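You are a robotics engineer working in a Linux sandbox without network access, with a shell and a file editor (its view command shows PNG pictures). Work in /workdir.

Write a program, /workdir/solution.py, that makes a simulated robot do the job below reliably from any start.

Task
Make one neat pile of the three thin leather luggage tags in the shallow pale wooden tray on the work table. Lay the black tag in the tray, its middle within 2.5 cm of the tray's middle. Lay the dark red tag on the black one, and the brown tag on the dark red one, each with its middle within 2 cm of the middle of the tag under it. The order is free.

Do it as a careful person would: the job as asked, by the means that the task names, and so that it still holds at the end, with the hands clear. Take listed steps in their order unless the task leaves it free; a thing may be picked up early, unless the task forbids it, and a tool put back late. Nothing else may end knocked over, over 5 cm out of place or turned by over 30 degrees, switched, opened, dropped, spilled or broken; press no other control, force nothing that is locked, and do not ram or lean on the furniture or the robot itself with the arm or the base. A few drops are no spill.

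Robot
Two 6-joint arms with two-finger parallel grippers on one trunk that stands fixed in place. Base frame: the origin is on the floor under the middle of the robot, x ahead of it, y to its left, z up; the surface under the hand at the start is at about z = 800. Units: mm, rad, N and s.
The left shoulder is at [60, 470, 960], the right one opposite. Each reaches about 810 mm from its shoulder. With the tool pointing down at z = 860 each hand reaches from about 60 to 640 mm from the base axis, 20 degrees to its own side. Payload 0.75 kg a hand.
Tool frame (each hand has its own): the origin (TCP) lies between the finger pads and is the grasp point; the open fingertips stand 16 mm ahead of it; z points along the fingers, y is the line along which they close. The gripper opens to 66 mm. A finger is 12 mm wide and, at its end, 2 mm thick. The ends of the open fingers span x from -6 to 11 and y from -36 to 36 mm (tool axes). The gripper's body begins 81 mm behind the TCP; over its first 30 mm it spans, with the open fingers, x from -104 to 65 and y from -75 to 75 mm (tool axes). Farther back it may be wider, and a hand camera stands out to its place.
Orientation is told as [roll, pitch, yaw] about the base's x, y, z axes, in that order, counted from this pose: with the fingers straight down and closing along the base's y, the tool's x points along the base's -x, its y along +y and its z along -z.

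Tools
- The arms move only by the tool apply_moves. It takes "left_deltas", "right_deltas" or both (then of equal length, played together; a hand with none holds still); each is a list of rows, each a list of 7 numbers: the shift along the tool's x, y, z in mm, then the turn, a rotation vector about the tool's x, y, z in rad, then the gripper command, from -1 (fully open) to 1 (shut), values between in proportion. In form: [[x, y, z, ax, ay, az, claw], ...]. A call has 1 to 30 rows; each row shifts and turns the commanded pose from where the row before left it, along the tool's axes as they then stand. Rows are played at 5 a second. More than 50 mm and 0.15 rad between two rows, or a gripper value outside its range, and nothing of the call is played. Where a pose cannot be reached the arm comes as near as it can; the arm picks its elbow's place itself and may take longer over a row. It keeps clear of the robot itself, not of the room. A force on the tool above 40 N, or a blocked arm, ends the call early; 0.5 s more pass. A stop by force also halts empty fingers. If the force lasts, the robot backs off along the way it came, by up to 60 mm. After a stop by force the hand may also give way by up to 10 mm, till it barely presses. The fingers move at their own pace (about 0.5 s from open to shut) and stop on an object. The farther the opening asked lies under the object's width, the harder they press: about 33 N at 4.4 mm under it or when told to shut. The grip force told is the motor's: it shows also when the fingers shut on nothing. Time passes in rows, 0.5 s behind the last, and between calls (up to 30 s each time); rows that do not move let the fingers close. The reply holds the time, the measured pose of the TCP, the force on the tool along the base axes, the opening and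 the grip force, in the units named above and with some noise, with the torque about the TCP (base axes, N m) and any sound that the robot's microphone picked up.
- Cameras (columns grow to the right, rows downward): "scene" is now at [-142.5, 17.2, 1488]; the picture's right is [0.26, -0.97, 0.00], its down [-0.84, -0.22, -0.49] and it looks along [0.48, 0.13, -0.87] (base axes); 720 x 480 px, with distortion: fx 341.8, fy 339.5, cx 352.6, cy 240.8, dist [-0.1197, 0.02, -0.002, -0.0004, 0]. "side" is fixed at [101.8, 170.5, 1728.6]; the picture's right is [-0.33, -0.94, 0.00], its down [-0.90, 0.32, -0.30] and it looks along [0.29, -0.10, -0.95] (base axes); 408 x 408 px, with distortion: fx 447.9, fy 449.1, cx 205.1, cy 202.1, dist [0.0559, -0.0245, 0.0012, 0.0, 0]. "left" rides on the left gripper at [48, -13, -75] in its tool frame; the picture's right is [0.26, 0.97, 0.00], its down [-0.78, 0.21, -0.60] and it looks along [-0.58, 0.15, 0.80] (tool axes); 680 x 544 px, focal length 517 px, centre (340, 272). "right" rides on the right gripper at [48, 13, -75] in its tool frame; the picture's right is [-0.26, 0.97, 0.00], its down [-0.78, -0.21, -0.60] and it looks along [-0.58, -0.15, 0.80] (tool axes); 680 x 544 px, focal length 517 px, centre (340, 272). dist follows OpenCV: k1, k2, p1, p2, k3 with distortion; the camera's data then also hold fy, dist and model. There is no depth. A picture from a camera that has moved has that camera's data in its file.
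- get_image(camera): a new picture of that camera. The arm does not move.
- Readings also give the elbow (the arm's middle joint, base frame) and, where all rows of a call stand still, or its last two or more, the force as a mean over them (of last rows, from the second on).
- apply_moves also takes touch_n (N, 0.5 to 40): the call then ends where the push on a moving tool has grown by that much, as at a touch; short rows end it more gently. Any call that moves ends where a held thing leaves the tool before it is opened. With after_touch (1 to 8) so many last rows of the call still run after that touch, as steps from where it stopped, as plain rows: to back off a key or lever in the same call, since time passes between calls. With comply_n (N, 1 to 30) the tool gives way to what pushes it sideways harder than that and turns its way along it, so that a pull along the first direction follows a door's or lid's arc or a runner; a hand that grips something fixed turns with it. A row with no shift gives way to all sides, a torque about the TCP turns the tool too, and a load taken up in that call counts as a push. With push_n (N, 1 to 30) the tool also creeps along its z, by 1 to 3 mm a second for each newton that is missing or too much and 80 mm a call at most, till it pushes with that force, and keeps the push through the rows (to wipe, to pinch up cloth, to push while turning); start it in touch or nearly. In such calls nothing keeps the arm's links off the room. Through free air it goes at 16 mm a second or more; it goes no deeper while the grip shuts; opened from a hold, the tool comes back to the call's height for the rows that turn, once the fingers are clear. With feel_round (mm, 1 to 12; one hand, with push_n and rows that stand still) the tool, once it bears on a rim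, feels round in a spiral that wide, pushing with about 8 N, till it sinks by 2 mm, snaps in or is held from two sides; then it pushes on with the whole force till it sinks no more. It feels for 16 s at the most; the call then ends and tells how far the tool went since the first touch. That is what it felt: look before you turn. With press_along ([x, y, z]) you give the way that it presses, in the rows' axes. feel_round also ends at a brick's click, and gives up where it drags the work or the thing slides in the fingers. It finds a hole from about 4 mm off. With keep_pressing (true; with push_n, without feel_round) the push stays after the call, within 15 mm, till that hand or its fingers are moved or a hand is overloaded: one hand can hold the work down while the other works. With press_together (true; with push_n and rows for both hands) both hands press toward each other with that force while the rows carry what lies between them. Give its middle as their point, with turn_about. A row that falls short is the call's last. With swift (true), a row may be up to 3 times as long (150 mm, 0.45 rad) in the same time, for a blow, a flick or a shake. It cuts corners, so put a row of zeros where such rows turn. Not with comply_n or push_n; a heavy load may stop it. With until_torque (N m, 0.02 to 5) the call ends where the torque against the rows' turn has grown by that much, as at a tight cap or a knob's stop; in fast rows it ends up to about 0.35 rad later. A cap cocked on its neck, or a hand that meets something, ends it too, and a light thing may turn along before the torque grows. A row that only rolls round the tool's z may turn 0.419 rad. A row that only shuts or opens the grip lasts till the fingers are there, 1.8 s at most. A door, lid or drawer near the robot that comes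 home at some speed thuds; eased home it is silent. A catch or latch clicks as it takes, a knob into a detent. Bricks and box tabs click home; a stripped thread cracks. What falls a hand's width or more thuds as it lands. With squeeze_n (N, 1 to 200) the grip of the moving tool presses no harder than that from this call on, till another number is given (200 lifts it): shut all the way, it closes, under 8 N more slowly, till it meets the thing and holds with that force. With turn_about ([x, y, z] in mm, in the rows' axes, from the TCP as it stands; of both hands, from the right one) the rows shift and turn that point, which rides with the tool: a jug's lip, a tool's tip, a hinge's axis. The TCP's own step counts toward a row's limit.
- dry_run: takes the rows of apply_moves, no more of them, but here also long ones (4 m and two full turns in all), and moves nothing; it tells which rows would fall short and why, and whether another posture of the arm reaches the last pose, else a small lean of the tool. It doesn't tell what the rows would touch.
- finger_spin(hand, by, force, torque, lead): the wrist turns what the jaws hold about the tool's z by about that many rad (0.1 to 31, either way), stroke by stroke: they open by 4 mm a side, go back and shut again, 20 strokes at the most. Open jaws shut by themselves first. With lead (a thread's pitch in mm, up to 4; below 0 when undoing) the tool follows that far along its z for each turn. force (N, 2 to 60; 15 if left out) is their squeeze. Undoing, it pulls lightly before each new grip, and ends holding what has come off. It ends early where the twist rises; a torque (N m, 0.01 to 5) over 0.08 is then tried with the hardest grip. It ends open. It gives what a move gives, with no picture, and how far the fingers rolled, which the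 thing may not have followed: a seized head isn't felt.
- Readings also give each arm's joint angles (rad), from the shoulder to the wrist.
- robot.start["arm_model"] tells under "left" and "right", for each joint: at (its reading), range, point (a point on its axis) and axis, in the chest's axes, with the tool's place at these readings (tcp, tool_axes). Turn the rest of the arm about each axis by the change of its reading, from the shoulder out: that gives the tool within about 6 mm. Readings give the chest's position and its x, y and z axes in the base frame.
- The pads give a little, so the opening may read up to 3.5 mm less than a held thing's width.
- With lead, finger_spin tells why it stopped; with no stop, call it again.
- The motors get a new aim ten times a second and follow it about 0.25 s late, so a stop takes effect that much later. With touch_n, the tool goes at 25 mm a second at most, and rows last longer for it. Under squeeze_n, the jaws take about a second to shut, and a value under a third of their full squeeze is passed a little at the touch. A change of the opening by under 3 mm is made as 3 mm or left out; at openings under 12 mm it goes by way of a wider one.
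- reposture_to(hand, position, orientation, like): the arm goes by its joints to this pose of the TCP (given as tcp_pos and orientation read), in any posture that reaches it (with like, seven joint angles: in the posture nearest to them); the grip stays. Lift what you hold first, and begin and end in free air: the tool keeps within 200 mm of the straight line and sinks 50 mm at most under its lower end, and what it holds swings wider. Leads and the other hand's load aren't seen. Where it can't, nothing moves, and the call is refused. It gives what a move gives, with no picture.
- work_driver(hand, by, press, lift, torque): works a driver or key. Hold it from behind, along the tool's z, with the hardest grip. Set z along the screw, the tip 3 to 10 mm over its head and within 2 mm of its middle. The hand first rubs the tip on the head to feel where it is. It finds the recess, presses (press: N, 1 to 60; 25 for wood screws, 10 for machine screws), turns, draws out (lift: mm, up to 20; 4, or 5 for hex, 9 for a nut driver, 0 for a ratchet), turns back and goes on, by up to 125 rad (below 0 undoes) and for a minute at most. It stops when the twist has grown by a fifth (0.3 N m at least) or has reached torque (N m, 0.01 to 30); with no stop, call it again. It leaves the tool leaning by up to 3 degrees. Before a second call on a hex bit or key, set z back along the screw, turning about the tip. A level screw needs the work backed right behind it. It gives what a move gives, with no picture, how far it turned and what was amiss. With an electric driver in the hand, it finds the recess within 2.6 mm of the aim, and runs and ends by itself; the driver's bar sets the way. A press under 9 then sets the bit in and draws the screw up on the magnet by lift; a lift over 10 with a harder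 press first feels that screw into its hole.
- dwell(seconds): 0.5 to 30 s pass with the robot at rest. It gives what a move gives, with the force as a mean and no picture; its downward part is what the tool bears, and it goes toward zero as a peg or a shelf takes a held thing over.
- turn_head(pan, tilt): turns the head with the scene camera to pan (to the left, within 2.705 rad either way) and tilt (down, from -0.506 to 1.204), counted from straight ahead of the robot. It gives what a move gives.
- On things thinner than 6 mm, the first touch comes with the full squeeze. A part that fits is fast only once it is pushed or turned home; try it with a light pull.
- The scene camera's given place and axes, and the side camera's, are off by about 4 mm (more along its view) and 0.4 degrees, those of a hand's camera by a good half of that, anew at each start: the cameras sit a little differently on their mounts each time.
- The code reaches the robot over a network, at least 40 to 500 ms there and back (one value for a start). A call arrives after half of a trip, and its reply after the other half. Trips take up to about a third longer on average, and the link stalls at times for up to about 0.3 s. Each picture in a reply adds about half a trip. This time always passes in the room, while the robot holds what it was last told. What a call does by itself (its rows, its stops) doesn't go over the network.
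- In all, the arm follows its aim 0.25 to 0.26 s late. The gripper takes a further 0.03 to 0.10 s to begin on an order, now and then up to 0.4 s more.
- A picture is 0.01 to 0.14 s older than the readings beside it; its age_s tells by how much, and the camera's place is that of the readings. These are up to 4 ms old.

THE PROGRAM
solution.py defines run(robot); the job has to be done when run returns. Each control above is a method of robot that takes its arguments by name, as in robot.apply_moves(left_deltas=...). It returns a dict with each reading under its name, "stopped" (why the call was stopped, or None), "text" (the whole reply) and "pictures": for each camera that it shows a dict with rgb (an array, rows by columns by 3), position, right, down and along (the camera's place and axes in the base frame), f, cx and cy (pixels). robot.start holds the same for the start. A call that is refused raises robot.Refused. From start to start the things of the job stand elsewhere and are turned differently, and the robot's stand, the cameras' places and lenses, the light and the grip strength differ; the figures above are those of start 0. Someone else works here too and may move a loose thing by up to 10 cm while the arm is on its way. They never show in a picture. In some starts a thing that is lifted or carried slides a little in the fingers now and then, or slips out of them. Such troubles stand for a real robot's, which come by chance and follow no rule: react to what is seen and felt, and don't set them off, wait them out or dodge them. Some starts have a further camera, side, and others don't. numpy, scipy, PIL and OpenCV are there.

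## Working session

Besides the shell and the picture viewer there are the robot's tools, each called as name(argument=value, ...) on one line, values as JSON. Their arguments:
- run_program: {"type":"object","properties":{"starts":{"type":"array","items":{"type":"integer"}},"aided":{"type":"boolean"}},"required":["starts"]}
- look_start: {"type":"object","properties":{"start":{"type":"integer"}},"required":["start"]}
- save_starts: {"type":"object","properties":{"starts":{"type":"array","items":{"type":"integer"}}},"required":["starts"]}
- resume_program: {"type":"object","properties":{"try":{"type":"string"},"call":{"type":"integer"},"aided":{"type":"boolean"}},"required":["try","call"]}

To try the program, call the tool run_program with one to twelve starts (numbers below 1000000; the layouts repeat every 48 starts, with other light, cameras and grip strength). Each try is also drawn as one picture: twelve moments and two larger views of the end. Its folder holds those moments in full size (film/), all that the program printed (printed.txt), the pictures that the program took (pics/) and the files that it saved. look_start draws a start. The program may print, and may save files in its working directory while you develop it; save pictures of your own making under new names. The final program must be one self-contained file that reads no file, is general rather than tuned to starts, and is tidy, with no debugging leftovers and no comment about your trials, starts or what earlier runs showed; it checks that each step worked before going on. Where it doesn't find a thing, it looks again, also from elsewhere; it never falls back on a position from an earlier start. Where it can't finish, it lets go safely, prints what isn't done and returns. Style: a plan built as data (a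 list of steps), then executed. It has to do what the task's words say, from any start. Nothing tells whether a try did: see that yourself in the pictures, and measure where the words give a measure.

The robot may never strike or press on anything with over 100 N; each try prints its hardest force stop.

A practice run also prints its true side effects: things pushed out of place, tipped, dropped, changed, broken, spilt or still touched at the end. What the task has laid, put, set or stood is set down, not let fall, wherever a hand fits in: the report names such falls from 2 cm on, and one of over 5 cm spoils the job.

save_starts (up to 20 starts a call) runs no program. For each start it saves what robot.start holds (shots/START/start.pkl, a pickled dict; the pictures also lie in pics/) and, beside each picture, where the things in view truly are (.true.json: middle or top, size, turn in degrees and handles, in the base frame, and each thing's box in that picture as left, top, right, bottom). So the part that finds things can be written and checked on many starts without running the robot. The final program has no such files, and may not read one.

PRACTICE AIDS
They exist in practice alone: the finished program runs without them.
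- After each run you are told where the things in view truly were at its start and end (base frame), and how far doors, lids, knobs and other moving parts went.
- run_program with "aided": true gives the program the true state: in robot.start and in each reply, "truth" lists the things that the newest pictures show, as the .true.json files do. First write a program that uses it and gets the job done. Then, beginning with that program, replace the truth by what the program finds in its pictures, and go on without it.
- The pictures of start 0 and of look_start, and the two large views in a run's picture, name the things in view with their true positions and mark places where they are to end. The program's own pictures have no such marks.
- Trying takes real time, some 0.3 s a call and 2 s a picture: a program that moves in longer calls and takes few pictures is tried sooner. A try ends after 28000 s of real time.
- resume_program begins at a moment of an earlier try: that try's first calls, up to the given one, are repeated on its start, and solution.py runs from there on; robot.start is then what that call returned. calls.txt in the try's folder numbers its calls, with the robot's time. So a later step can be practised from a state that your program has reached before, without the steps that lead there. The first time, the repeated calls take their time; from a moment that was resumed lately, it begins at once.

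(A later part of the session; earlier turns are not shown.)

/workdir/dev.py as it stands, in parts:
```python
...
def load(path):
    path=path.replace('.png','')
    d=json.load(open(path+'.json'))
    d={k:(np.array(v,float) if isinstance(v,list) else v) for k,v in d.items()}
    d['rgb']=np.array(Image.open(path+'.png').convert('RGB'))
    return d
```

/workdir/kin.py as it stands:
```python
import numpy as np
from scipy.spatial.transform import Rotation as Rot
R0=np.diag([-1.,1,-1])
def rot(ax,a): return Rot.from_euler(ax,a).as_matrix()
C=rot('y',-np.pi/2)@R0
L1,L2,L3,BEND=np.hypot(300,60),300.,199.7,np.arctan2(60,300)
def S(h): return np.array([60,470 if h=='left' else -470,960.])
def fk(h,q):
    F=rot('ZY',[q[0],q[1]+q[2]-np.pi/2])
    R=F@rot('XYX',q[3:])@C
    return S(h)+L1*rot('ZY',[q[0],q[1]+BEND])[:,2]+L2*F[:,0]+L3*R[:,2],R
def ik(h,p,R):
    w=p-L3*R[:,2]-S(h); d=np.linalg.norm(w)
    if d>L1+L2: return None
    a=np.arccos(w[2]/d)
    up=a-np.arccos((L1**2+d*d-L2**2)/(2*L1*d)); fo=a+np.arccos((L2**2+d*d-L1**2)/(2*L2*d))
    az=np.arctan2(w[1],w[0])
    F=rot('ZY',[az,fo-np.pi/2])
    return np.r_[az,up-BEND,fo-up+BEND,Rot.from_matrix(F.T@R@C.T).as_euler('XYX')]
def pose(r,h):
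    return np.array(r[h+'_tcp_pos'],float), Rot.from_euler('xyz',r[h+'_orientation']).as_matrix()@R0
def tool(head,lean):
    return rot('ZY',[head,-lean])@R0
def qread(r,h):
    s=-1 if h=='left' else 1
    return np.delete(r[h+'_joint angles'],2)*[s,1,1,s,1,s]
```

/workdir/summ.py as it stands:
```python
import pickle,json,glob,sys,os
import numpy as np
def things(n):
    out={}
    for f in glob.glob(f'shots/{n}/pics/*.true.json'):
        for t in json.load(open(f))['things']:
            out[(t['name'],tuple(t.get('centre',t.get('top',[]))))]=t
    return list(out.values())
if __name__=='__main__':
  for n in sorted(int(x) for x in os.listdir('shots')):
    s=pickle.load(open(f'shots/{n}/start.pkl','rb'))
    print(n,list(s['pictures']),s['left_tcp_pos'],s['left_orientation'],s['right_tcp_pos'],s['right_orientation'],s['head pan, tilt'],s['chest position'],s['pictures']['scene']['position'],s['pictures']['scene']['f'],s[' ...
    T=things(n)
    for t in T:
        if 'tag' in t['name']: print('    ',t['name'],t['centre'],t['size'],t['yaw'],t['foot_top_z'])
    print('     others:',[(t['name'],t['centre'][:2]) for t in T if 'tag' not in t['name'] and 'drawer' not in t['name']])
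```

View /workdir/pics/v.png

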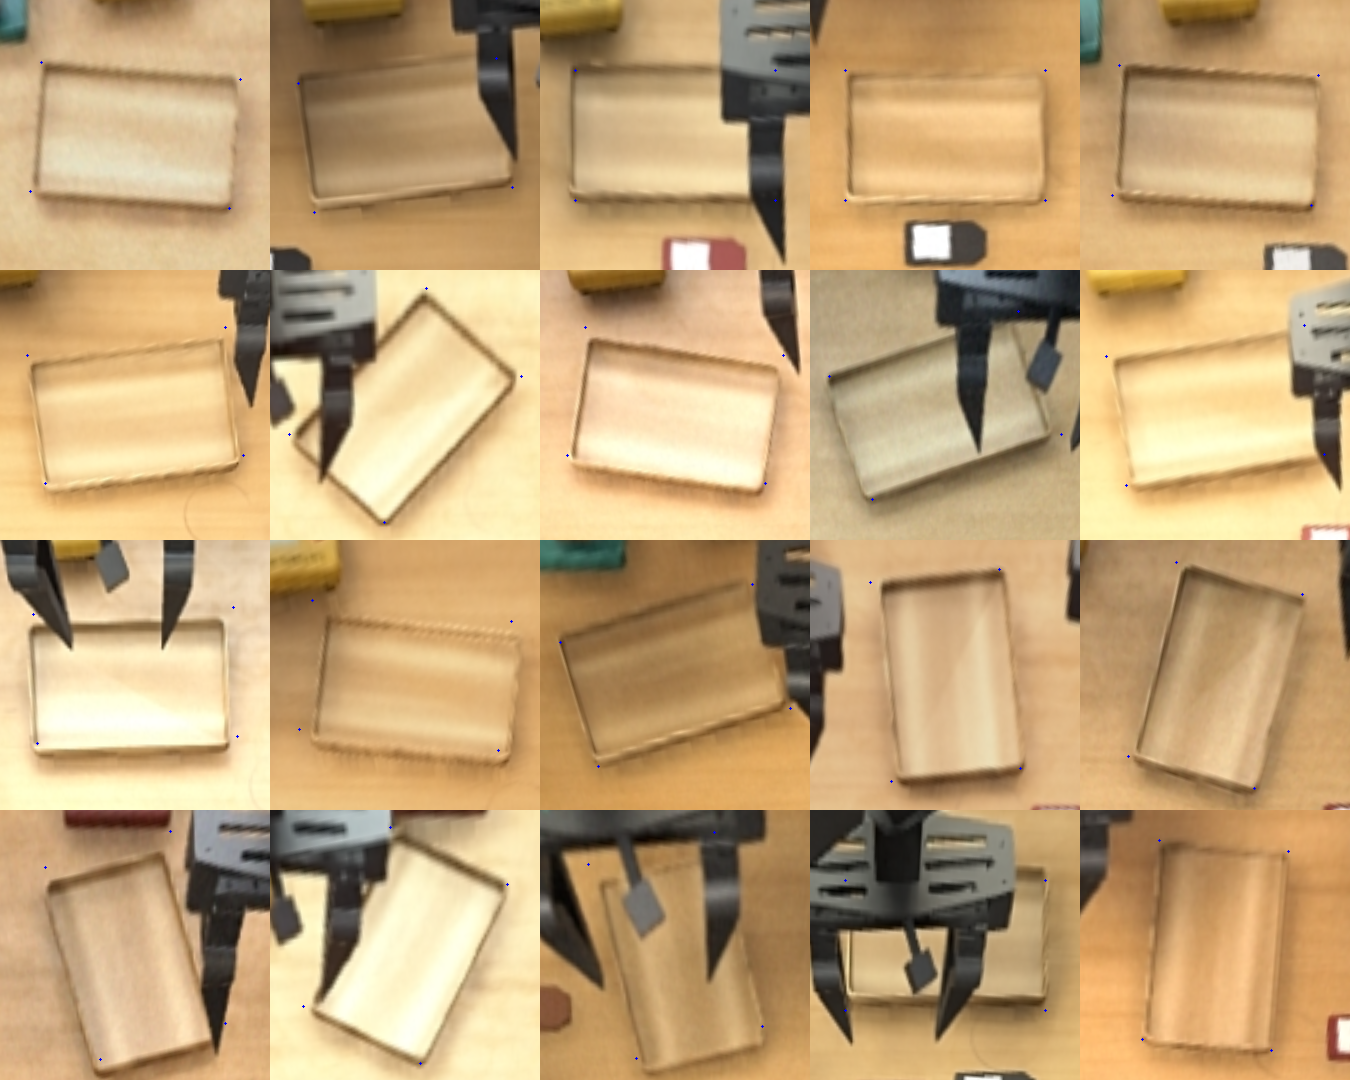

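```bash
cd /workdir; mkdir -p src; cat > src/a_head.py <<'E'
"""Pile the black, the dark red and the brown luggage tag in the wooden tray.

The head camera surveys the table and a plan, a list of steps, is made from what it shows.
Each step checks its own result; when one fails, the table is surveyed and planned anew.
The fine work is guided by the hand cameras, which read a tag's pose from its white label.

Lengths are in mm and poses are 4 x 4 matrices. A tag's frame has its origin in the middle
of its underside, x toward its pointed end and z up.
"""
from collections import namedtuple
from itertools import product

import cv2
import numpy as np
from scipy.ndimage import map_coordinates
from scipy.optimize import least_squares
from scipy.spatial.transform import Rotation

DEG = np.pi / 180
HANDS = ("left", "right")
PILE = ("black", "dark red", "brown")

TABLE_Z = 800.0
TRAY_HALF = np.array([100.0, 65.0])
TRAY_RIM, TRAY_FLOOR = 12.0, 4.0
TAG_HALF = np.array([42.0, 22.0])
TAG_THICK = 5.0
TAG_OUTLINE = np.array([[-42, -22], [28, -22], [42, -12], [42, 12], [28, 22], [-42, 22]], float)
LABEL_MIDDLE = np.array([-14.0, 0.0, TAG_THICK])
LABEL_HALF = np.array([18.5, 16.5])
SQUARE = np.array([[-1, -1], [1, -1], [1, 1], [-1, 1]], float)
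LABEL = LABEL_MIDDLE + np.c_[SQUARE * LABEL_HALF, np.zeros(4)]

# Log red/green, log blue/green and log green, each counted from the table's wood.
TINTS = {"wood": (0.0, 0.0, 0.0), "label": (-0.18, 0.30, 0.25), "black": (-0.15, 0.33, -0.83),
         "dark red": (0.50, 0.33, -0.83), "brown": (0.20, 0.06, -0.46)}
TINT_SPREAD = np.array([0.07, 0.09, 0.22])


class Setback(Exception):
    """A step did not do what it should."""


# ------------------------------------------------------------------ geometry

def frame(place=(0, 0, 0), turn=(0, 0, 0)):
    pose = np.eye(4)
    pose[:3, :3] = cv2.Rodrigues(np.array(turn, float))[0]
    pose[:3, 3] = place
    return pose


def flat(xy, z, yaw):
    return frame((xy[0], xy[1], z), (0, 0, yaw))


def yaw_of(pose):
    return np.arctan2(pose[1, 0], pose[0, 0])


def wrap(angle):
    return (angle + np.pi) % (2 * np.pi) - np.pi


def transform(pose, points):
    return np.asarray(points) @ pose[:3, :3].T + pose[:3, 3]


def at_height(points, z):
    points = np.asarray(points, float)
    return np.concatenate([points, np.full(points.shape[:-1] + (1,), z)], axis=-1)


def difference(a, b):
    """The shift and the turn, along the outer axes, that lead from pose a to pose b."""
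    turn = Rotation.from_matrix(b[:3, :3] @ a[:3, :3].T).as_rotvec()
    return np.r_[b[:3, 3] - a[:3, 3], turn]


def changed(pose, change):
    result = frame(turn=change[3:]) @ pose
    result[:3, 3] = pose[:3, 3] + change[:3]
    return result


def apart(a, b):
    return np.linalg.norm(a[:2, 3] - b[:2, 3])


def grid(xs, ys):
    return np.stack(np.meshgrid(xs, ys, indexing="ij"), axis=-1).astype(float)


def outside(pose, half, points):
    """How far points lie outside a rectangle, seen from above; below zero inside it."""
    c, s = np.cos(yaw_of(pose)), np.sin(yaw_of(pose))
    over = np.abs((np.asarray(points)[..., :2] - pose[:2, 3]) @ [[c, -s], [s, c]]) - half
    return np.linalg.norm(np.maximum(over, 0), axis=-1) + np.minimum(over.max(axis=-1), 0)


E
cat > src/b_see.py <<'E'
# ------------------------------------------------------------------ pictures

class View:
    """A picture together with its camera."""

    def __init__(self, picture):
        self.rgb = picture["rgb"]
        self.place = np.array(picture["position"], float)
        self.axes = np.array([picture["right"], picture["down"], picture["along"]], float).T
        self.focal = np.array([picture["f"], picture.get("fy", picture["f"])])
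        self.centre = np.array([picture["cx"], picture["cy"]]) - 0.5
        self.lens = np.array(picture.get("dist", np.zeros(5)), float)

    def pixels(self, points):
        local = (points - self.place) @ self.axes
        depth = np.maximum(local[..., 2], 1e-3)
        x, y = np.clip(local[..., 0] / depth, -2, 2), np.clip(local[..., 1] / depth, -2, 2)
        k1, k2, p1, p2, k3 = self.lens
        r = x * x + y * y
        gain = 1 + r * (k1 + r * (k2 + r * k3))
        bent = np.stack([x * gain + 2 * p1 * x * y + p2 * (r + 2 * x * x),
                         y * gain + 2 * p2 * x * y + p1 * (r + 2 * y * y)], axis=-1)
        return np.where(r[..., None] < 2.5, bent * self.focal + self.centre, -1000.0)

    def colours(self, points):
        """The colours at a two-dimensional array of points; black outside the picture."""
        return cv2.remap(self.rgb, self.pixels(points).astype(np.float32), None, cv2.INTER_LINEAR)


def tint(rgb):
    red, green, blue = np.moveaxis(np.log(np.maximum(rgb, 8.0)), -1, 0)
    return np.stack([red - green, blue - green, green], axis=-1)


def bright_patches(rgb):
    """The outlines of all patches that are whiter than what surrounds them."""
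    white = cv2.GaussianBlur(rgb.min(axis=2), (0, 0), 1)
    for level in range(60, 250, 15):
        mask = (white > level).astype(np.uint8)
        for outline in cv2.findContours(mask, cv2.RETR_LIST, cv2.CHAIN_APPROX_NONE)[0]:
            if len(outline) > 60 and cv2.contourArea(outline, True) < -400:
                yield outline


class TableMap:
    """The table as one picture shows it, redrawn from straight above at a pixel a mm."""

    CORNER = np.array([130, -620])
    POINTS = grid(np.arange(130, 850), np.arange(-620, 620))

    def __init__(self, view):
        self.view = view
        self.rgb = view.colours(at_height(self.POINTS, TABLE_Z + TAG_THICK))
        some = self.rgb[::6, ::6]
        hue, saturation, value = cv2.split(cv2.cvtColor(some, cv2.COLOR_RGB2HSV))
        wooden = (hue > 11) & (hue < 31) & (saturation > 45) & (value > 100)
        self.wood = tint(np.median(some[wooden], axis=0) if wooden.any() else some.mean((0, 1)))

    def kinds(self, rgb):
        """For each kind of surface, how well the colours fit it, from 0 to 1."""
        off = (tint(rgb)[..., None, :] - self.wood - list(TINTS.values())) / TINT_SPREAD
        weight = 1 / (1 + (off ** 2).sum(axis=-1)) ** 2
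        return dict(zip(TINTS, np.moveaxis(weight / weight.sum(-1, keepdims=True), -1, 0)))

    def kinds_at(self, points):
        return self.kinds(self.view.colours(points))

    def label_places(self):
        groups = []
        for outline in bright_patches(self.rgb):
            (column, row), sides, _ = cv2.minAreaRect(outline)
            filled = cv2.contourArea(outline) / (sides[0] * sides[1])
            if 25 < min(sides) and max(sides) < 48 and filled > 0.8:
                place = self.CORNER + (row, column)
                near = [group for group in groups if np.linalg.norm(group[0] - place) < 10]
                if near:
                    near[0].append(place)
                else:
                    groups.append([place])
        return [np.median(group, axis=0) for group in groups]

    def tags(self):
        """The tags whose labels show, by colour, each taken to lie on the table."""
        spots = grid(np.arange(-41, 42, 2), np.arange(-21, 22, 2)).reshape(-1, 2)
        leather = ((np.abs(spots - LABEL_MIDDLE[:2]) > LABEL_HALF + 2).any(axis=1)
                   & (spots[:, 0] + 1.4 * np.abs(spots[:, 1]) < 58))
        spots = at_height(spots[leather], TAG_THICK)
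        best = {}
        for place in self.label_places():
            poses = [flat(place, TABLE_Z + TAG_THICK, yaw) @ frame(-LABEL_MIDDLE)
                     for yaw in np.arange(0, 360, 1.5) * DEG]
            kinds = self.kinds_at(np.array([transform(pose, spots) for pose in poses]))
            fits = np.array([kinds[colour].mean(axis=1) for colour in PILE])
            colour = PILE[fits.max(axis=1).argmax()]
            fit = fits.max()
            if fit > best.get(colour, (0.5,))[0]:
                turn = (fits[PILE.index(colour)] + fits.sum(axis=0)).argmax()
                if self.wood_around(poses[turn]) > 0.35:
                    best[colour] = fit, poses[turn]
        return {colour: pose for colour, (_, pose) in best.items()}

    def wood_around(self, tag):
        points = transform(tag, at_height(grid(np.arange(-63, 64, 3), np.arange(-42, 43, 3)), 0))
        return self.kinds_at(points)["wood"][outside(tag, TAG_HALF, points) > 8].mean()

    def tray(self):
        """The tray's pose: where thin lines in the wood form a rectangle of its size."""
        _, rough = self.best_rim((490, 0), 560, 2.5, np.arange(0, 180, 2.5) * DEG)
        score, pose = self.best_rim(rough[:2, 3], 125, 1.0, yaw_of(rough) + np.arange(-3, 3.1, 0.5) * DEG)
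        self.score = score
        return pose if score > 0.0 else None

    def best_rim(self, middle, radius, cell, yaws):
        steps = np.arange(-radius, radius + cell / 2, cell)
        points = at_height(grid(steps, steps) + middle, TABLE_Z + 0.6 * TRAY_RIM)
        rgb = self.view.colours(points).astype(np.float32)
        tints = tint(cv2.GaussianBlur(rgb, (0, 0), 3 / cell)) - self.wood
        wooden = (np.abs(tints - (0, 0, -0.1)) < (0.16, 0.25, 0.55)).all(axis=-1)
        size = 2 * round(5 / cell) + 1
        wooden = cv2.erode(wooden.astype(np.float32), np.ones((size, size)))
        shade = np.log(rgb.sum(axis=2) + 30)
        lines = wooden * (cv2.GaussianBlur(shade, (0, 0), 1.2 / cell)
                          - cv2.GaussianBlur(shade, (0, 0), 3.0 / cell))
        best = -1.0, None
        centre = (len(steps) - 1) / 2
        half = np.round((TRAY_HALF - 2) / cell).astype(int)
        for yaw in yaws:
            turning = cv2.getRotationMatrix2D((centre, centre), -yaw / DEG, 1)
            turned = cv2.warpAffine(lines, turning, lines.shape)
            score = 0
            for axis in (0, 1):
                image = turned.T if axis else turned
                along = cv2.blur(image, (int(0.8 * half[1 - axis]) | 1, 1))
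                energy = cv2.GaussianBlur(along ** 2, (1, 0), sigmaX=0, sigmaY=2.5 / cell)
                evidence = np.log(np.sqrt(energy) + 0.002)
                for across, way in SQUARE.astype(int):
                    part = np.roll(evidence, (across * half[axis], way * (half[1 - axis] // 2)), (0, 1))
                    score = score + (part.T if axis else part) / 8
            i, j = np.unravel_index(score.argmax(), score.shape)
            if np.exp(score[i, j]) > best[0]:
                best = np.exp(score[i, j]), flat(middle, TABLE_Z, yaw) @ frame((steps[i], steps[j], 0))
        return best


E
cat > t4.py <<'E'
import pickle,time,sys
from summ import things
exec(open('src/a_head.py').read()+open('src/b_see.py').read())
np.set_printoptions(suppress=True,precision=0,linewidth=200)
for n in range(20):
    s=pickle.load(open(f'shots/{n}/start.pkl','rb'))
    T=things(n); tray=[t for t in T if t['name']=='leather tag tray'][0]
    tt=np.array([t['centre'][:2] for t in T if t['name']=='leather luggage tag'])
    t0=time.time();m=TableMap(View(s['pictures'][sys.argv[1]])); tags=m.tags(); t1=time.time();tr=m.tray()
    o=''
    for c in PILE:
        if c in tags:
            d=tags[c][:2,3]-tt; k=np.linalg.norm(d,axis=1).argmin(); o+=f' {k}{d[k]} {yaw_of(tags[c])/DEG:.0f}'
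        else: o+=' none'
    print(n,o,'| tray',tr[:2,3]-tray['centre'][:2],round((yaw_of(tr)/DEG-tray['yaw']+90)%180-90),round(float(m.score),4),round(t1-t0,1),round(time.time()-t1,1))
E
python3 t4.py scene
```

```text
0  0[ 1. -0.] -92 none 2[0. 1.] -96 | tray [ 1. -1.] 0 0.0392 0.3 0.2
1  0[7. 4.] -93 1[ 9. -1.] -93 2[5. 5.] -92 | tray [6. 2.] 0 0.025 0.2 0.2
2  0[5. 7.] -92 1[6. 6.] -93 2[ 7. 10.] -94 | tray [ 2. 35.] 0 0.0196 0.2 0.2
3  0[2. 1.] -92 1[3. 3.] -92 2[ 1. -1.] -93 | tray [-0. -2.] 0 0.0385 0.2 0.2
4  0[ 1. -2.] -93 none 2[ 3. -0.] -92 | tray [-0. -5.] 0 0.0399 0.1 0.2
5  0[-4.  1.] -92 1[-6.  3.] -92 2[-4.  1.] -93 | tray [-7.  1.] 0 0.0346 0.2 0.2
6  0[0. 0.] -93 1[ 2. -0.] -92 2[-2.  1.] -93 | tray [2. 4.] -2 0.0462 0.2 0.2
7  0[-4.  1.] -93 1[-4.  4.] -92 2[-4. -1.] -93 | tray [-9. -0.] -1 0.0615 0.2 0.2
8  0[1. 6.] -93 1[1. 6.] -93 2[0. 7.] -93 | tray [ 6. 10.] 0 0.0321 0.2 0.2
9  0[-1. -3.] -92 1[ 0. -4.] -92 2[-2. -2.] -94 | tray [-1.  0.] 0 0.0174 0.2 0.2
10  0[-6.  8.] -93 1[-8.  9.] -93 2[-6.  6.] -94 | tray [-3.  6.] 0 0.0425 0.2 0.2
11  0[ -8. -10.] -93 1[ -8. -10.] -92 2[-10. -12.] -94 | tray [-12. -14.] 0 0.0318 0.2 0.2
12  0[5. 5.] -92 1[8. 1.] -92 2[4. 6.] -92 | tray [10.  6.] 0 0.036 0.2 0.2
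13  0[ 2. -6.] -93 1[ 2. -6.] -93 2[ 3. -5.] -96 | tray [11. -6.] 0 0.0358 0.2 0.2
14  0[ 0. -3.] -93 1[-1. -3.] -92 2[ 1. -3.] -93 | tray [-2. -7.] 0 0.048 0.2 0.2
15  0[-10.   2.] -93 1[-9.  4.] -92 2[-13.   1.] -94 | tray [-8.  8.] 0 0.0427 0.2 0.2
16  0[ 3. -5.] -92 1[ 4. -4.] -92 2[-0. -5.] -96 | tray [-8. -2.] -2 0.0224 0.2 0.2
17  0[-10.  -6.] -92 1[-10.  -5.] -93 2[-16.  -7.] -94 | tray [-16.  -7.] 0 0.0194 0.2 0.2
18  0[13. -3.] -92 1[13. -4.] -92 2[12. -2.] -92 | tray [-21. -50.] -90 0.0178 0.2 0.2
19  0[ 0. -1.] -92 1[ 2. -1.] -92 2[-0. -1.] -93 | tray [-1. -3.] 0 0.0304 0.2 0.2
```

```bash
cd /workdir; python3 - <<'E'
s=open('src/b_see.py').read()
s=s.replace("spots = at_height(spots[leather], TAG_THICK)","spots = at_height(spots[leather], TAG_THICK / 2)")
open('src/b_see.py','w').write(s)
E
cat > src/c_eye.py <<'E'
def edge_line(grey, start, end, reach=4.0):
    """The straight edge near the line from start to end, and how far it is from straight."""
    length = np.linalg.norm(end - start)
    points = start + np.linspace(0.12, 0.88, max(8, int(length)))[:, None] * (end - start)
    normal = (end - start)[::-1] * (-1, 1) / length
    offsets = np.arange(-reach, reach + 0.1, 0.5)
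    probes = points[:, None] + offsets[:, None] * normal
    slope = np.diff(map_coordinates(grey, [probes[..., 1], probes[..., 0]], order=1, mode="nearest"))
    slope *= np.sign(slope.sum())
    slope = np.maximum(slope - 0.3 * slope.max(axis=1, keepdims=True), 0) + 1e-9
    points += (slope @ (offsets[1:] - 0.25) / slope.sum(axis=1))[:, None] * normal
    dx, dy, x, y = cv2.fitLine(points.astype(np.float32), cv2.DIST_HUBER, 0.5, 0.01, 0.01).ravel()
    line = np.array([-dy, dx, dy * x - dx * y], float)
    return line, np.percentile(np.abs(points @ line[:2] + line[2]), 85)


def crossing(line, other):
    point = np.cross(line, other)
    return point[:2] / (point[2] or 1e-9)


def quadrangles(rgb):
    """The corners of all white four-sided patches that lie wholly in the picture."""
    grey = rgb.mean(axis=2)
    found = []
    for outline in bright_patches(rgb):
        corners = cv2.approxPolyDP(outline, 0.025 * cv2.arcLength(outline, True), True)
        if len(corners) != 4 or not cv2.isContourConvex(corners):
            continue
        corners = corners[:, 0].astype(float)
        if any(np.linalg.norm(corners.mean(0) - other.mean(0)) < 5 for other in found):
            continue
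        for _ in range(2):
            lines, bends = zip(*(edge_line(grey, corners[i - 1], corners[i]) for i in range(4)))
            refined = np.array([crossing(lines[i], lines[(i + 1) % 4]) for i in range(4)])
            if np.abs(refined - corners).max() > 25:
                break
            corners = refined
        else:
            middles = (corners + np.roll(corners, 1, axis=0)) / 2
            if max(bends) < 0.9 and (middles > 3).all() and (middles < np.array(grey.shape[::-1]) - 4).all():
                found.append(corners)
    return found


class HandEye:
    """A hand camera; all that it tells is in the frame of its tool."""

    def __init__(self, link, hand):
        self.link, self.hand = link, hand
        self.mount_error = None

    def view(self):
        view = View(self.link.call("get_image", camera=self.hand)["pictures"][self.hand])
        to_tool = np.linalg.inv(self.link.pose(self.hand))
        view.place, view.axes = transform(to_tool, view.place), to_tool[:3, :3] @ view.axes
        if self.mount_error is not None:
            view.place += self.mount_error
        return view

    def calibrate(self):
        """Find where the camera truly sits, from the outlines of the wide open fingertips."""
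        if self.mount_error is not None:
            return True
        view = self.view()
        grey = view.rgb[..., 0].astype(float)
        smooth = np.log(cv2.GaussianBlur(grey, (0, 0), 1.5) + 20)
        shifts = grid(np.arange(-50, 51, 2), np.arange(-50, 51, 2)).reshape(-1, 1, 2)
        model, seen = [], []
        for side in (-1, 1):
            outline = FINGER_OUTLINE * (1, side, 1)
            chain = view.pixels(outline)
            contrast = 0
            for start, end in zip(chain, chain[1:]):
                normal = 3 * side * (end - start)[::-1] * (-1, 1) / np.linalg.norm(end - start)
                probes = np.linspace(start, end, 10)[1:-1] + shifts
                light, dark = (map_coordinates(smooth, (probes + way * normal).T[::-1], order=1)
                               for way in (1, -1))
                contrast = contrast + (light - dark).mean(axis=0)
            chain = chain + shifts[contrast.argmax()]
            lines, bends = zip(*(edge_line(grey, *ends, reach=7) for ends in zip(chain, chain[1:])))
            if max(bends) > 1.0:
                return False
            model += [outline[1], outline[2]]
            seen += [crossing(*lines[:2]), crossing(*lines[1:])]
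        fit = least_squares(lambda error: (view.pixels(np.array(model) - error) - seen).ravel(), np.zeros(3))
        self.dbg=(view,seen,fit)
        if np.abs(fit.fun).max() < 3 and np.abs(fit.x).max() < 12:
            self.mount_error = fit.x
        return self.mount_error is not None


def tag_in_view(view, expected, within=40.0, turned=25 * DEG):
    """The pose of the tag that lies about where it is expected, from its label; else None."""
    def moved(change):
        return expected @ frame(LABEL_MIDDLE + change[:3], change[3:]) @ frame(-LABEL_MIDDLE)

    predicted = view.pixels(transform(expected, LABEL))
    best = within, None
    for corners in quadrangles(view.rgb):
        orders = [np.roll(way, k, axis=0) for way in (corners, corners[::-1]) for k in range(4)]
        corners = max(orders, key=lambda c: ((c - c.mean(0)) * (predicted - predicted.mean(0))).sum())

        def misfit(change):
            return np.r_[(view.pixels(transform(moved(change), LABEL)) - corners).ravel(), change[3:5]]

        fit = least_squares(misfit, np.zeros(6), x_scale=[1, 1, 1, 0.004, 0.004, 0.01], max_nfev=60)
        shift = np.linalg.norm(fit.x[:3])
        if np.abs(fit.fun[:8]).max() < 0.6 and np.linalg.norm(fit.x[3:]) < turned and shift < best[0]:
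            best = shift, moved(fit.x)
    return best[1]


E
cat > t5.py <<'E'
import pickle,time,sys
from PIL import Image
exec(open('src/a_head.py').read()+open('src/b_see.py').read()+open('src/c_eye.py').read())
import kin
np.set_printoptions(suppress=True,precision=2,linewidth=200)
FINGER_OUTLINE=np.array([[10.6,36.5,6],[8,33.2,16],[-2,33.1,16],[-4.5,33.1,6]])
class L:
    def __init__(s,r): s.r=r
    def call(s,*a,**k): return s.r
    def pose(s,h):
        p,R=kin.pose(s.r,h);T=np.eye(4);T[:3,:3]=R;T[:3,3]=p;return T
ims=[];D=[]
for n in range(20):
    s=pickle.load(open(f'shots/{n}/start.pkl','rb'))
    for h in HANDS:
        e=HandEye(L(s),h); v=e.view(); ok=e.calibrate()
        print(n,h,v.place,ok,*((e.dbg[2].x,e.dbg[2].fun) if hasattr(e,'dbg') else ()))
        if n<2:
            v=e.view(); im=v.rgb.copy()
            if not ok and hasattr(e,'dbg'): v.place+=e.dbg[2].x
            for sd in (-1,1): cv2.polylines(im,[np.round(v.pixels(FINGER_OUTLINE*(1,sd,1))).astype(np.int32)],False,(0,255,0))
            ims.append(im[60:330])
Image.fromarray(np.vstack([np.hstack(ims[:2]),np.hstack(ims[2:])])).save('pics/v.png')
E
python3 t5.py | head -24
```

```text
0 left [ 48.05 -11.87 -75.36] True [ 1.22 -1.38  0.84] [-0.56  2.23 -0.06 -1.23  0.12  0.3   0.6  -1.57]
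0 right [ 47.1   13.05 -74.96] True [ 1.88  1.18 -1.81] [-0.21  0.08 -0.34 -1.3   0.35  1.58  0.14 -0.56]
1 left [ 48.73 -11.67 -75.74] True [-4.53  0.14 -0.4 ] [-0.28  1.8  -0.38  0.14  0.24 -0.77  0.5  -1.45]
1 right [ 46.54  12.8  -74.34] True [ 0.4  -2.93 -4.29] [-0.18  0.09 -0.63 -1.84  0.58  2.18  0.12 -0.72]
2 left [ 49.05 -12.32 -75.38] True [-1.68  0.09  0.51] [-0.45  1.82 -0.04 -1.11  0.2   0.26  0.36 -1.18]
2 right [ 47.22  13.35 -74.7 ] True [ 1.19 -0.92  0.35] [-0.02  0.74 -0.38 -0.99  0.24  1.38  0.1  -1.27]
3 left [ 47.08 -11.7  -75.58] True [-1.23  0.43  2.01] [-0.53  2.24 -0.35  0.43  0.26 -0.81  0.74 -2.25]
3 right [ 47.32  12.34 -74.4 ] False
4 left [ 46.88 -13.31 -75.57] True [ 4.09 -2.1   0.29] [-0.65  2.69 -0.23 -0.5   0.25 -0.43  0.75 -2.15]
4 right [ 48.14  12.15 -74.39] False [-2.67  2.24  0.3 ] [-0.36 -2.69 -0.61 -4.34  0.04 -1.7   0.85  8.3 ]
5 left [ 48.55 -13.42 -75.39] True [-0.58  0.97  0.92] [-0.28  1.57 -0.22 -0.62  0.06  0.14  0.51 -1.31]
5 right [ 48.02  13.16 -74.2 ] True [-2.14 -1.98 -3.41] [ 0.09  1.34 -0.24 -0.73  0.13  0.62 -0.01 -1.28]
6 left [ 48.88 -12.1  -75.31] True [-1.99 -2.7   1.25] [-0.43  1.92 -0.26 -0.25  0.17 -0.12  0.61 -1.84]
6 right [ 47.29  13.02 -74.14] True [-2.17 -1.22 -0.86] [-0.18 -0.26 -0.55 -1.64  0.44  1.76  0.19 -0.13]
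7 left [ 47.53 -11.12 -75.87] True [-0.72 -1.63 -0.63] [-0.14  1.32 -0.16 -1.48  0.09  0.93  0.25 -0.9 ]
7 right [ 46.99  12.2  -74.42] True [-1.12 -0.02 -3.43] [-0.16  0.18 -0.26 -0.92  0.21  1.27  0.16 -0.68]
8 left [ 48.73 -13.11 -75.74] True [-0.08  1.   -0.33] [-0.74  2.61 -0.15 -0.32  0.24 -0.51  0.76 -2.16]
8 right [ 47.69  13.35 -74.41] True [ 0.64 -2.44  0.32] [-0.05  0.36 -0.58 -1.57  0.33  1.71  0.23 -0.74]
9 left [ 47.08 -11.87 -75.52] True [ 1.24  0.11 -1.68] [-0.3   1.51 -0.1  -1.24  0.04  0.67  0.41 -1.11]
9 right [ 47.45  12.2  -74.53] True [ 1.74 -1.35 -0.66] [-0.04  0.91 -0.31 -0.98  0.16  1.27  0.15 -1.34]
10 left [ 48.33 -13.89 -75.64] True [-0.07  0.17 -0.93] [-0.64  2.28 -0.03 -0.77  0.24 -0.3   0.53 -1.49]
10 right [ 48.05  13.08 -74.62] True [ 0.38 -3.34  0.53] [-0.24 -0.07 -0.66 -2.14  0.53  2.37  0.27 -0.52]
11 left [ 47.35 -13.61 -75.8 ] True [-2.32  3.26  3.93] [-0.61  2.2  -0.1  -0.73  0.17 -0.    0.64 -1.78]
11 right [ 48.55  12.82 -74.68] False
```

View /workdir/pics/v.png

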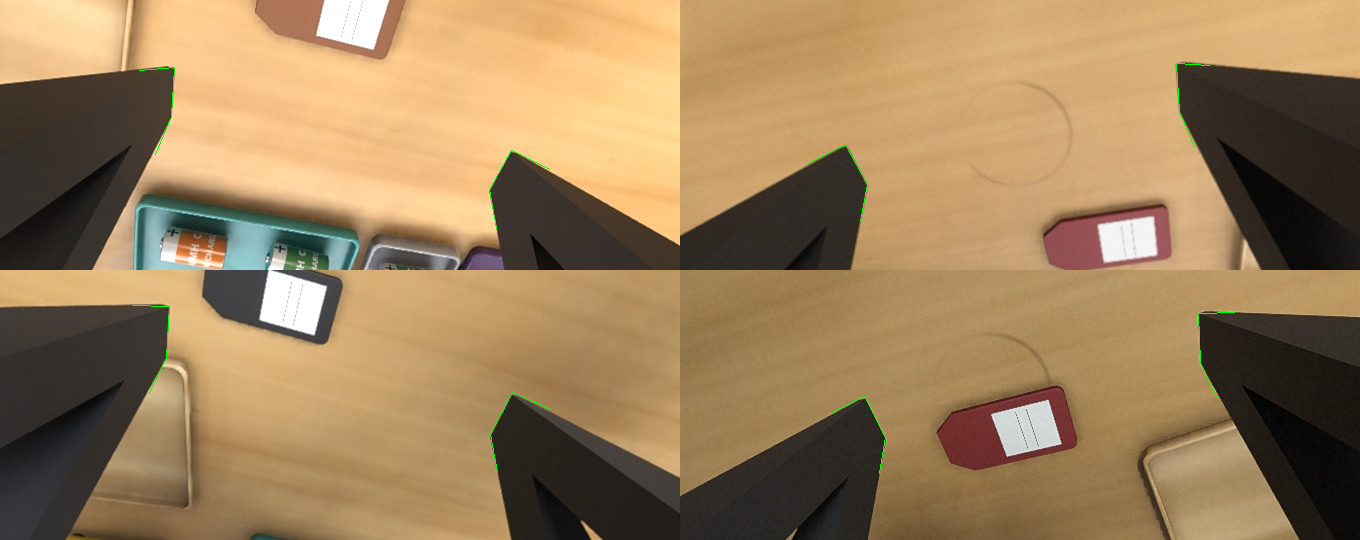

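```bash
cd /workdir; python3 - <<'E'
s=open('src/c_eye.py').read()
s=s.replace("""        self.mount_error = None

""","""        self.mount = None

""").replace("""        if self.mount_error is not None:
            view.place += self.mount_error
""","""        if self.mount:
            view.place, view.axes = self.mount
""").replace("""        if self.mount_error is not None:
            return True
""","""        if self.mount:
            return True
""").replace("""            self.mount_error = fit.x
        return self.mount_error is not None""","""            self.mount = view.place + fit.x, view.axes
        return bool(self.mount)""").replace("""            if max(bends) > 1.0:
                return False
""","""            self.d2=getattr(self,'d2',[])+[lines[0]@[*chain[0],1]-lines[0]@[*chain[1],1],lines[2]@[*chain[3],1]-lines[2]@[*chain[2],1],max(bends)]
            if max(bends) > 1.0:
                return False
""").replace("np.abs(fit.fun).max() < 3 ","np.abs(fit.fun).max() < 4 ")
open('src/c_eye.py','w').write(s)
s=open('t5.py').read()
s=s.replace("print(n,h,v.place,ok,","print(n,h,np.array(e.d2).round(1),ok,").replace("[[10.6,36.5,6],[8,33.2,16],[-2,33.1,16],[-4.5,33.1,6]]","[[10.8,38.8,6],[8.1,33.2,16],[-2,33.1,16],[-3.8,33.2,6]]").replace("(e.dbg[2].x,e.dbg[2].fun)","(e.dbg[2].x,abs(e.dbg[2].fun).max().round(1))").replace("        if n<2:","        if ok: D.append(e.mount[0]*[1,1 if h=='left' else -1,1])\n        if n<2:")+"print(len(D),np.mean(D,0),np.std(D,0))\n"
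open('t5.py','w').write(s)
E
python3 t5.py | awk 'NR<5 || /False/ || NR>40'
cat > t6.py <<'E'
import pickle
exec(open('src/a_head.py').read()+open('src/b_see.py').read()+open('src/c_eye.py').read())
v=View(dict(rgb=None,position=[48,-13,-75],right=[0.2562, 0.9666, 0.0002],down=[-0.7759, 0.2057, -0.5963],along=[-0.5764, 0.1526, 0.8027],f=517.4,cx=340,cy=272))
DOWN=np.diag([-1.,1,-1,1])
def grip(flip,lean,along): return frame(turn=(0,0,flip*np.pi))@frame((along,0,0),(0,-lean*DEG,0))@DOWN@frame((-8,0,-16))
def hull(P): return cv2.convexHull(v.pixels(np.array(P,float)).astype(np.float32))
def margin(tool,gap,held=None):
    L=v.pixels(transform(np.linalg.inv(tool),LABEL))
    m=min(L.min(),679-L[:,0].max(),543-L[:,1].max())
    H=[hull([[8,s*gap/2,16],[-2,s*gap/2,16],[8,s*(gap/2+1.5),16],[16,s*(gap/2+14),-20],[16,s*gap/2,-20],[-9,s*gap/2,-20],[-9,s*(gap/2+14),-20]]) for s in (1,-1)]
    if held is not None: H.append(hull(transform(held,np.vstack([at_height(TAG_OUTLINE,0),at_height(TAG_OUTLINE,5)]))))
    P=np.vstack([np.linspace(L[i-1],L[i],8) for i in range(4)])
    for h in H: m=min(m,min(-cv2.pointPolygonTest(h,tuple(map(float,p)),True) for p in P))
    return m
for lean in (10,20,30,40):
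  for flip in (0,1):
    print(lean,flip,'grasp margins by offset',[int(margin(grip(flip,lean,a),44)) for a in (10,5,0,-5,-10,-20)],end=' | back range at h: ')
    for h in (8,15,30,60,90):
        ok=[b for b in range(0,200,2) if margin(frame((-b*(1-2*flip),0,h))@grip(flip,lean,-5),54)>25]
        print(h,(ok[0],ok[-1]) if ok else None,end=' ')
    g=grip(flip,lean,-5)
    for h in (25,):
      c=[(np.hypot(b,y),b,y) for b in range(-30,200,5) for y in range(-80,81,5) if margin(frame((-b*(1-2*flip),y*(1-2*flip),h))@g,44,np.linalg.inv(g))>20]
      print('| staging',min(c)[1:],min(x for x in c if x[2]==0)[1],end='')
    print()
E
python3 t6.py
```

```text
0 left [-7.8  1.1  0.2 -6.  -0.9  0.1] True [ 1.29 -1.38  0.82] 2.0
0 right [-5.8 -1.5  0.1 -7.6  0.9  0.1] True [ 1.94  1.18 -1.82] 1.4
1 left [-2.7  1.8  0.2 -2.  -0.6  0.5] True [-4.44  0.15 -0.41] 1.8
1 right [-5.4 -2.2  0.2 -5.3  2.2  0.2] True [ 0.44 -2.94 -4.32] 1.8
4 right [-4.  -0.4  0.1 -5.6 -9.9  1.9] False
39 [ 47.53 -12.31 -75.5 ] [1.99 1.35 1.83]
10 0 grasp margins by offset [-132, -84, -41, -2, 17, 17] | back range at h: 8 (8, 198) 15 (10, 198) 30 (16, 198) 60 (28, 198) 90 (40, 198) | staging (120, 0) 120
10 1 grasp margins by offset [17, 17, 17, 18, 19, 32] | back range at h: 8 (0, 172) 15 (0, 196) 30 (0, 198) 60 (0, 198) 90 (12, 198) | staging (95, 0) 95
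20 0 grasp margins by offset [-103, -57, -16, 16, 16, 16] | back range at h: 8 (6, 198) 15 (12, 198) 30 (20, 198) 60 (38, 198) 90 (56, 198) | staging (135, 0) 135
20 1 grasp margins by offset [15, 15, 16, 18, 21, 31] | back range at h: 8 (0, 198) 15 (0, 198) 30 (0, 198) 60 (10, 198) 90 (28, 198) | staging (105, 5) 110
30 0 grasp margins by offset [-59, -18, 12, 13, 13, 12] | back range at h: 8 (4, 198) 15 (10, 198) 30 (24, 198) 60 (50, 198) 90 (76, 198) | staging (160, 0) 160
30 1 grasp margins by offset [13, 13, 15, 19, 23, 31] | back range at h: 8 (0, 198) 15 (0, 198) 30 (0, 198) 60 (22, 198) 90 (48, 198) | staging (130, 0) 130
40 0 grasp margins by offset [0, 10, 9, 8, 8, 7] | back range at h: 8 (0, 198) 15 (8, 198) 30 (28, 198) 60 (66, 198) 90 (104, 198) Traceback (most recent call last):
  File "/workdir/t6.py", line 24, in <module>
    print('| staging',min(c)[1:],min(x for x in c if x[2]==0)[1],end='')
                                 ~~~^^^^^^^^^^^^^^^^^^^^^^^^^
ValueError: min() iterable argument is empty
```

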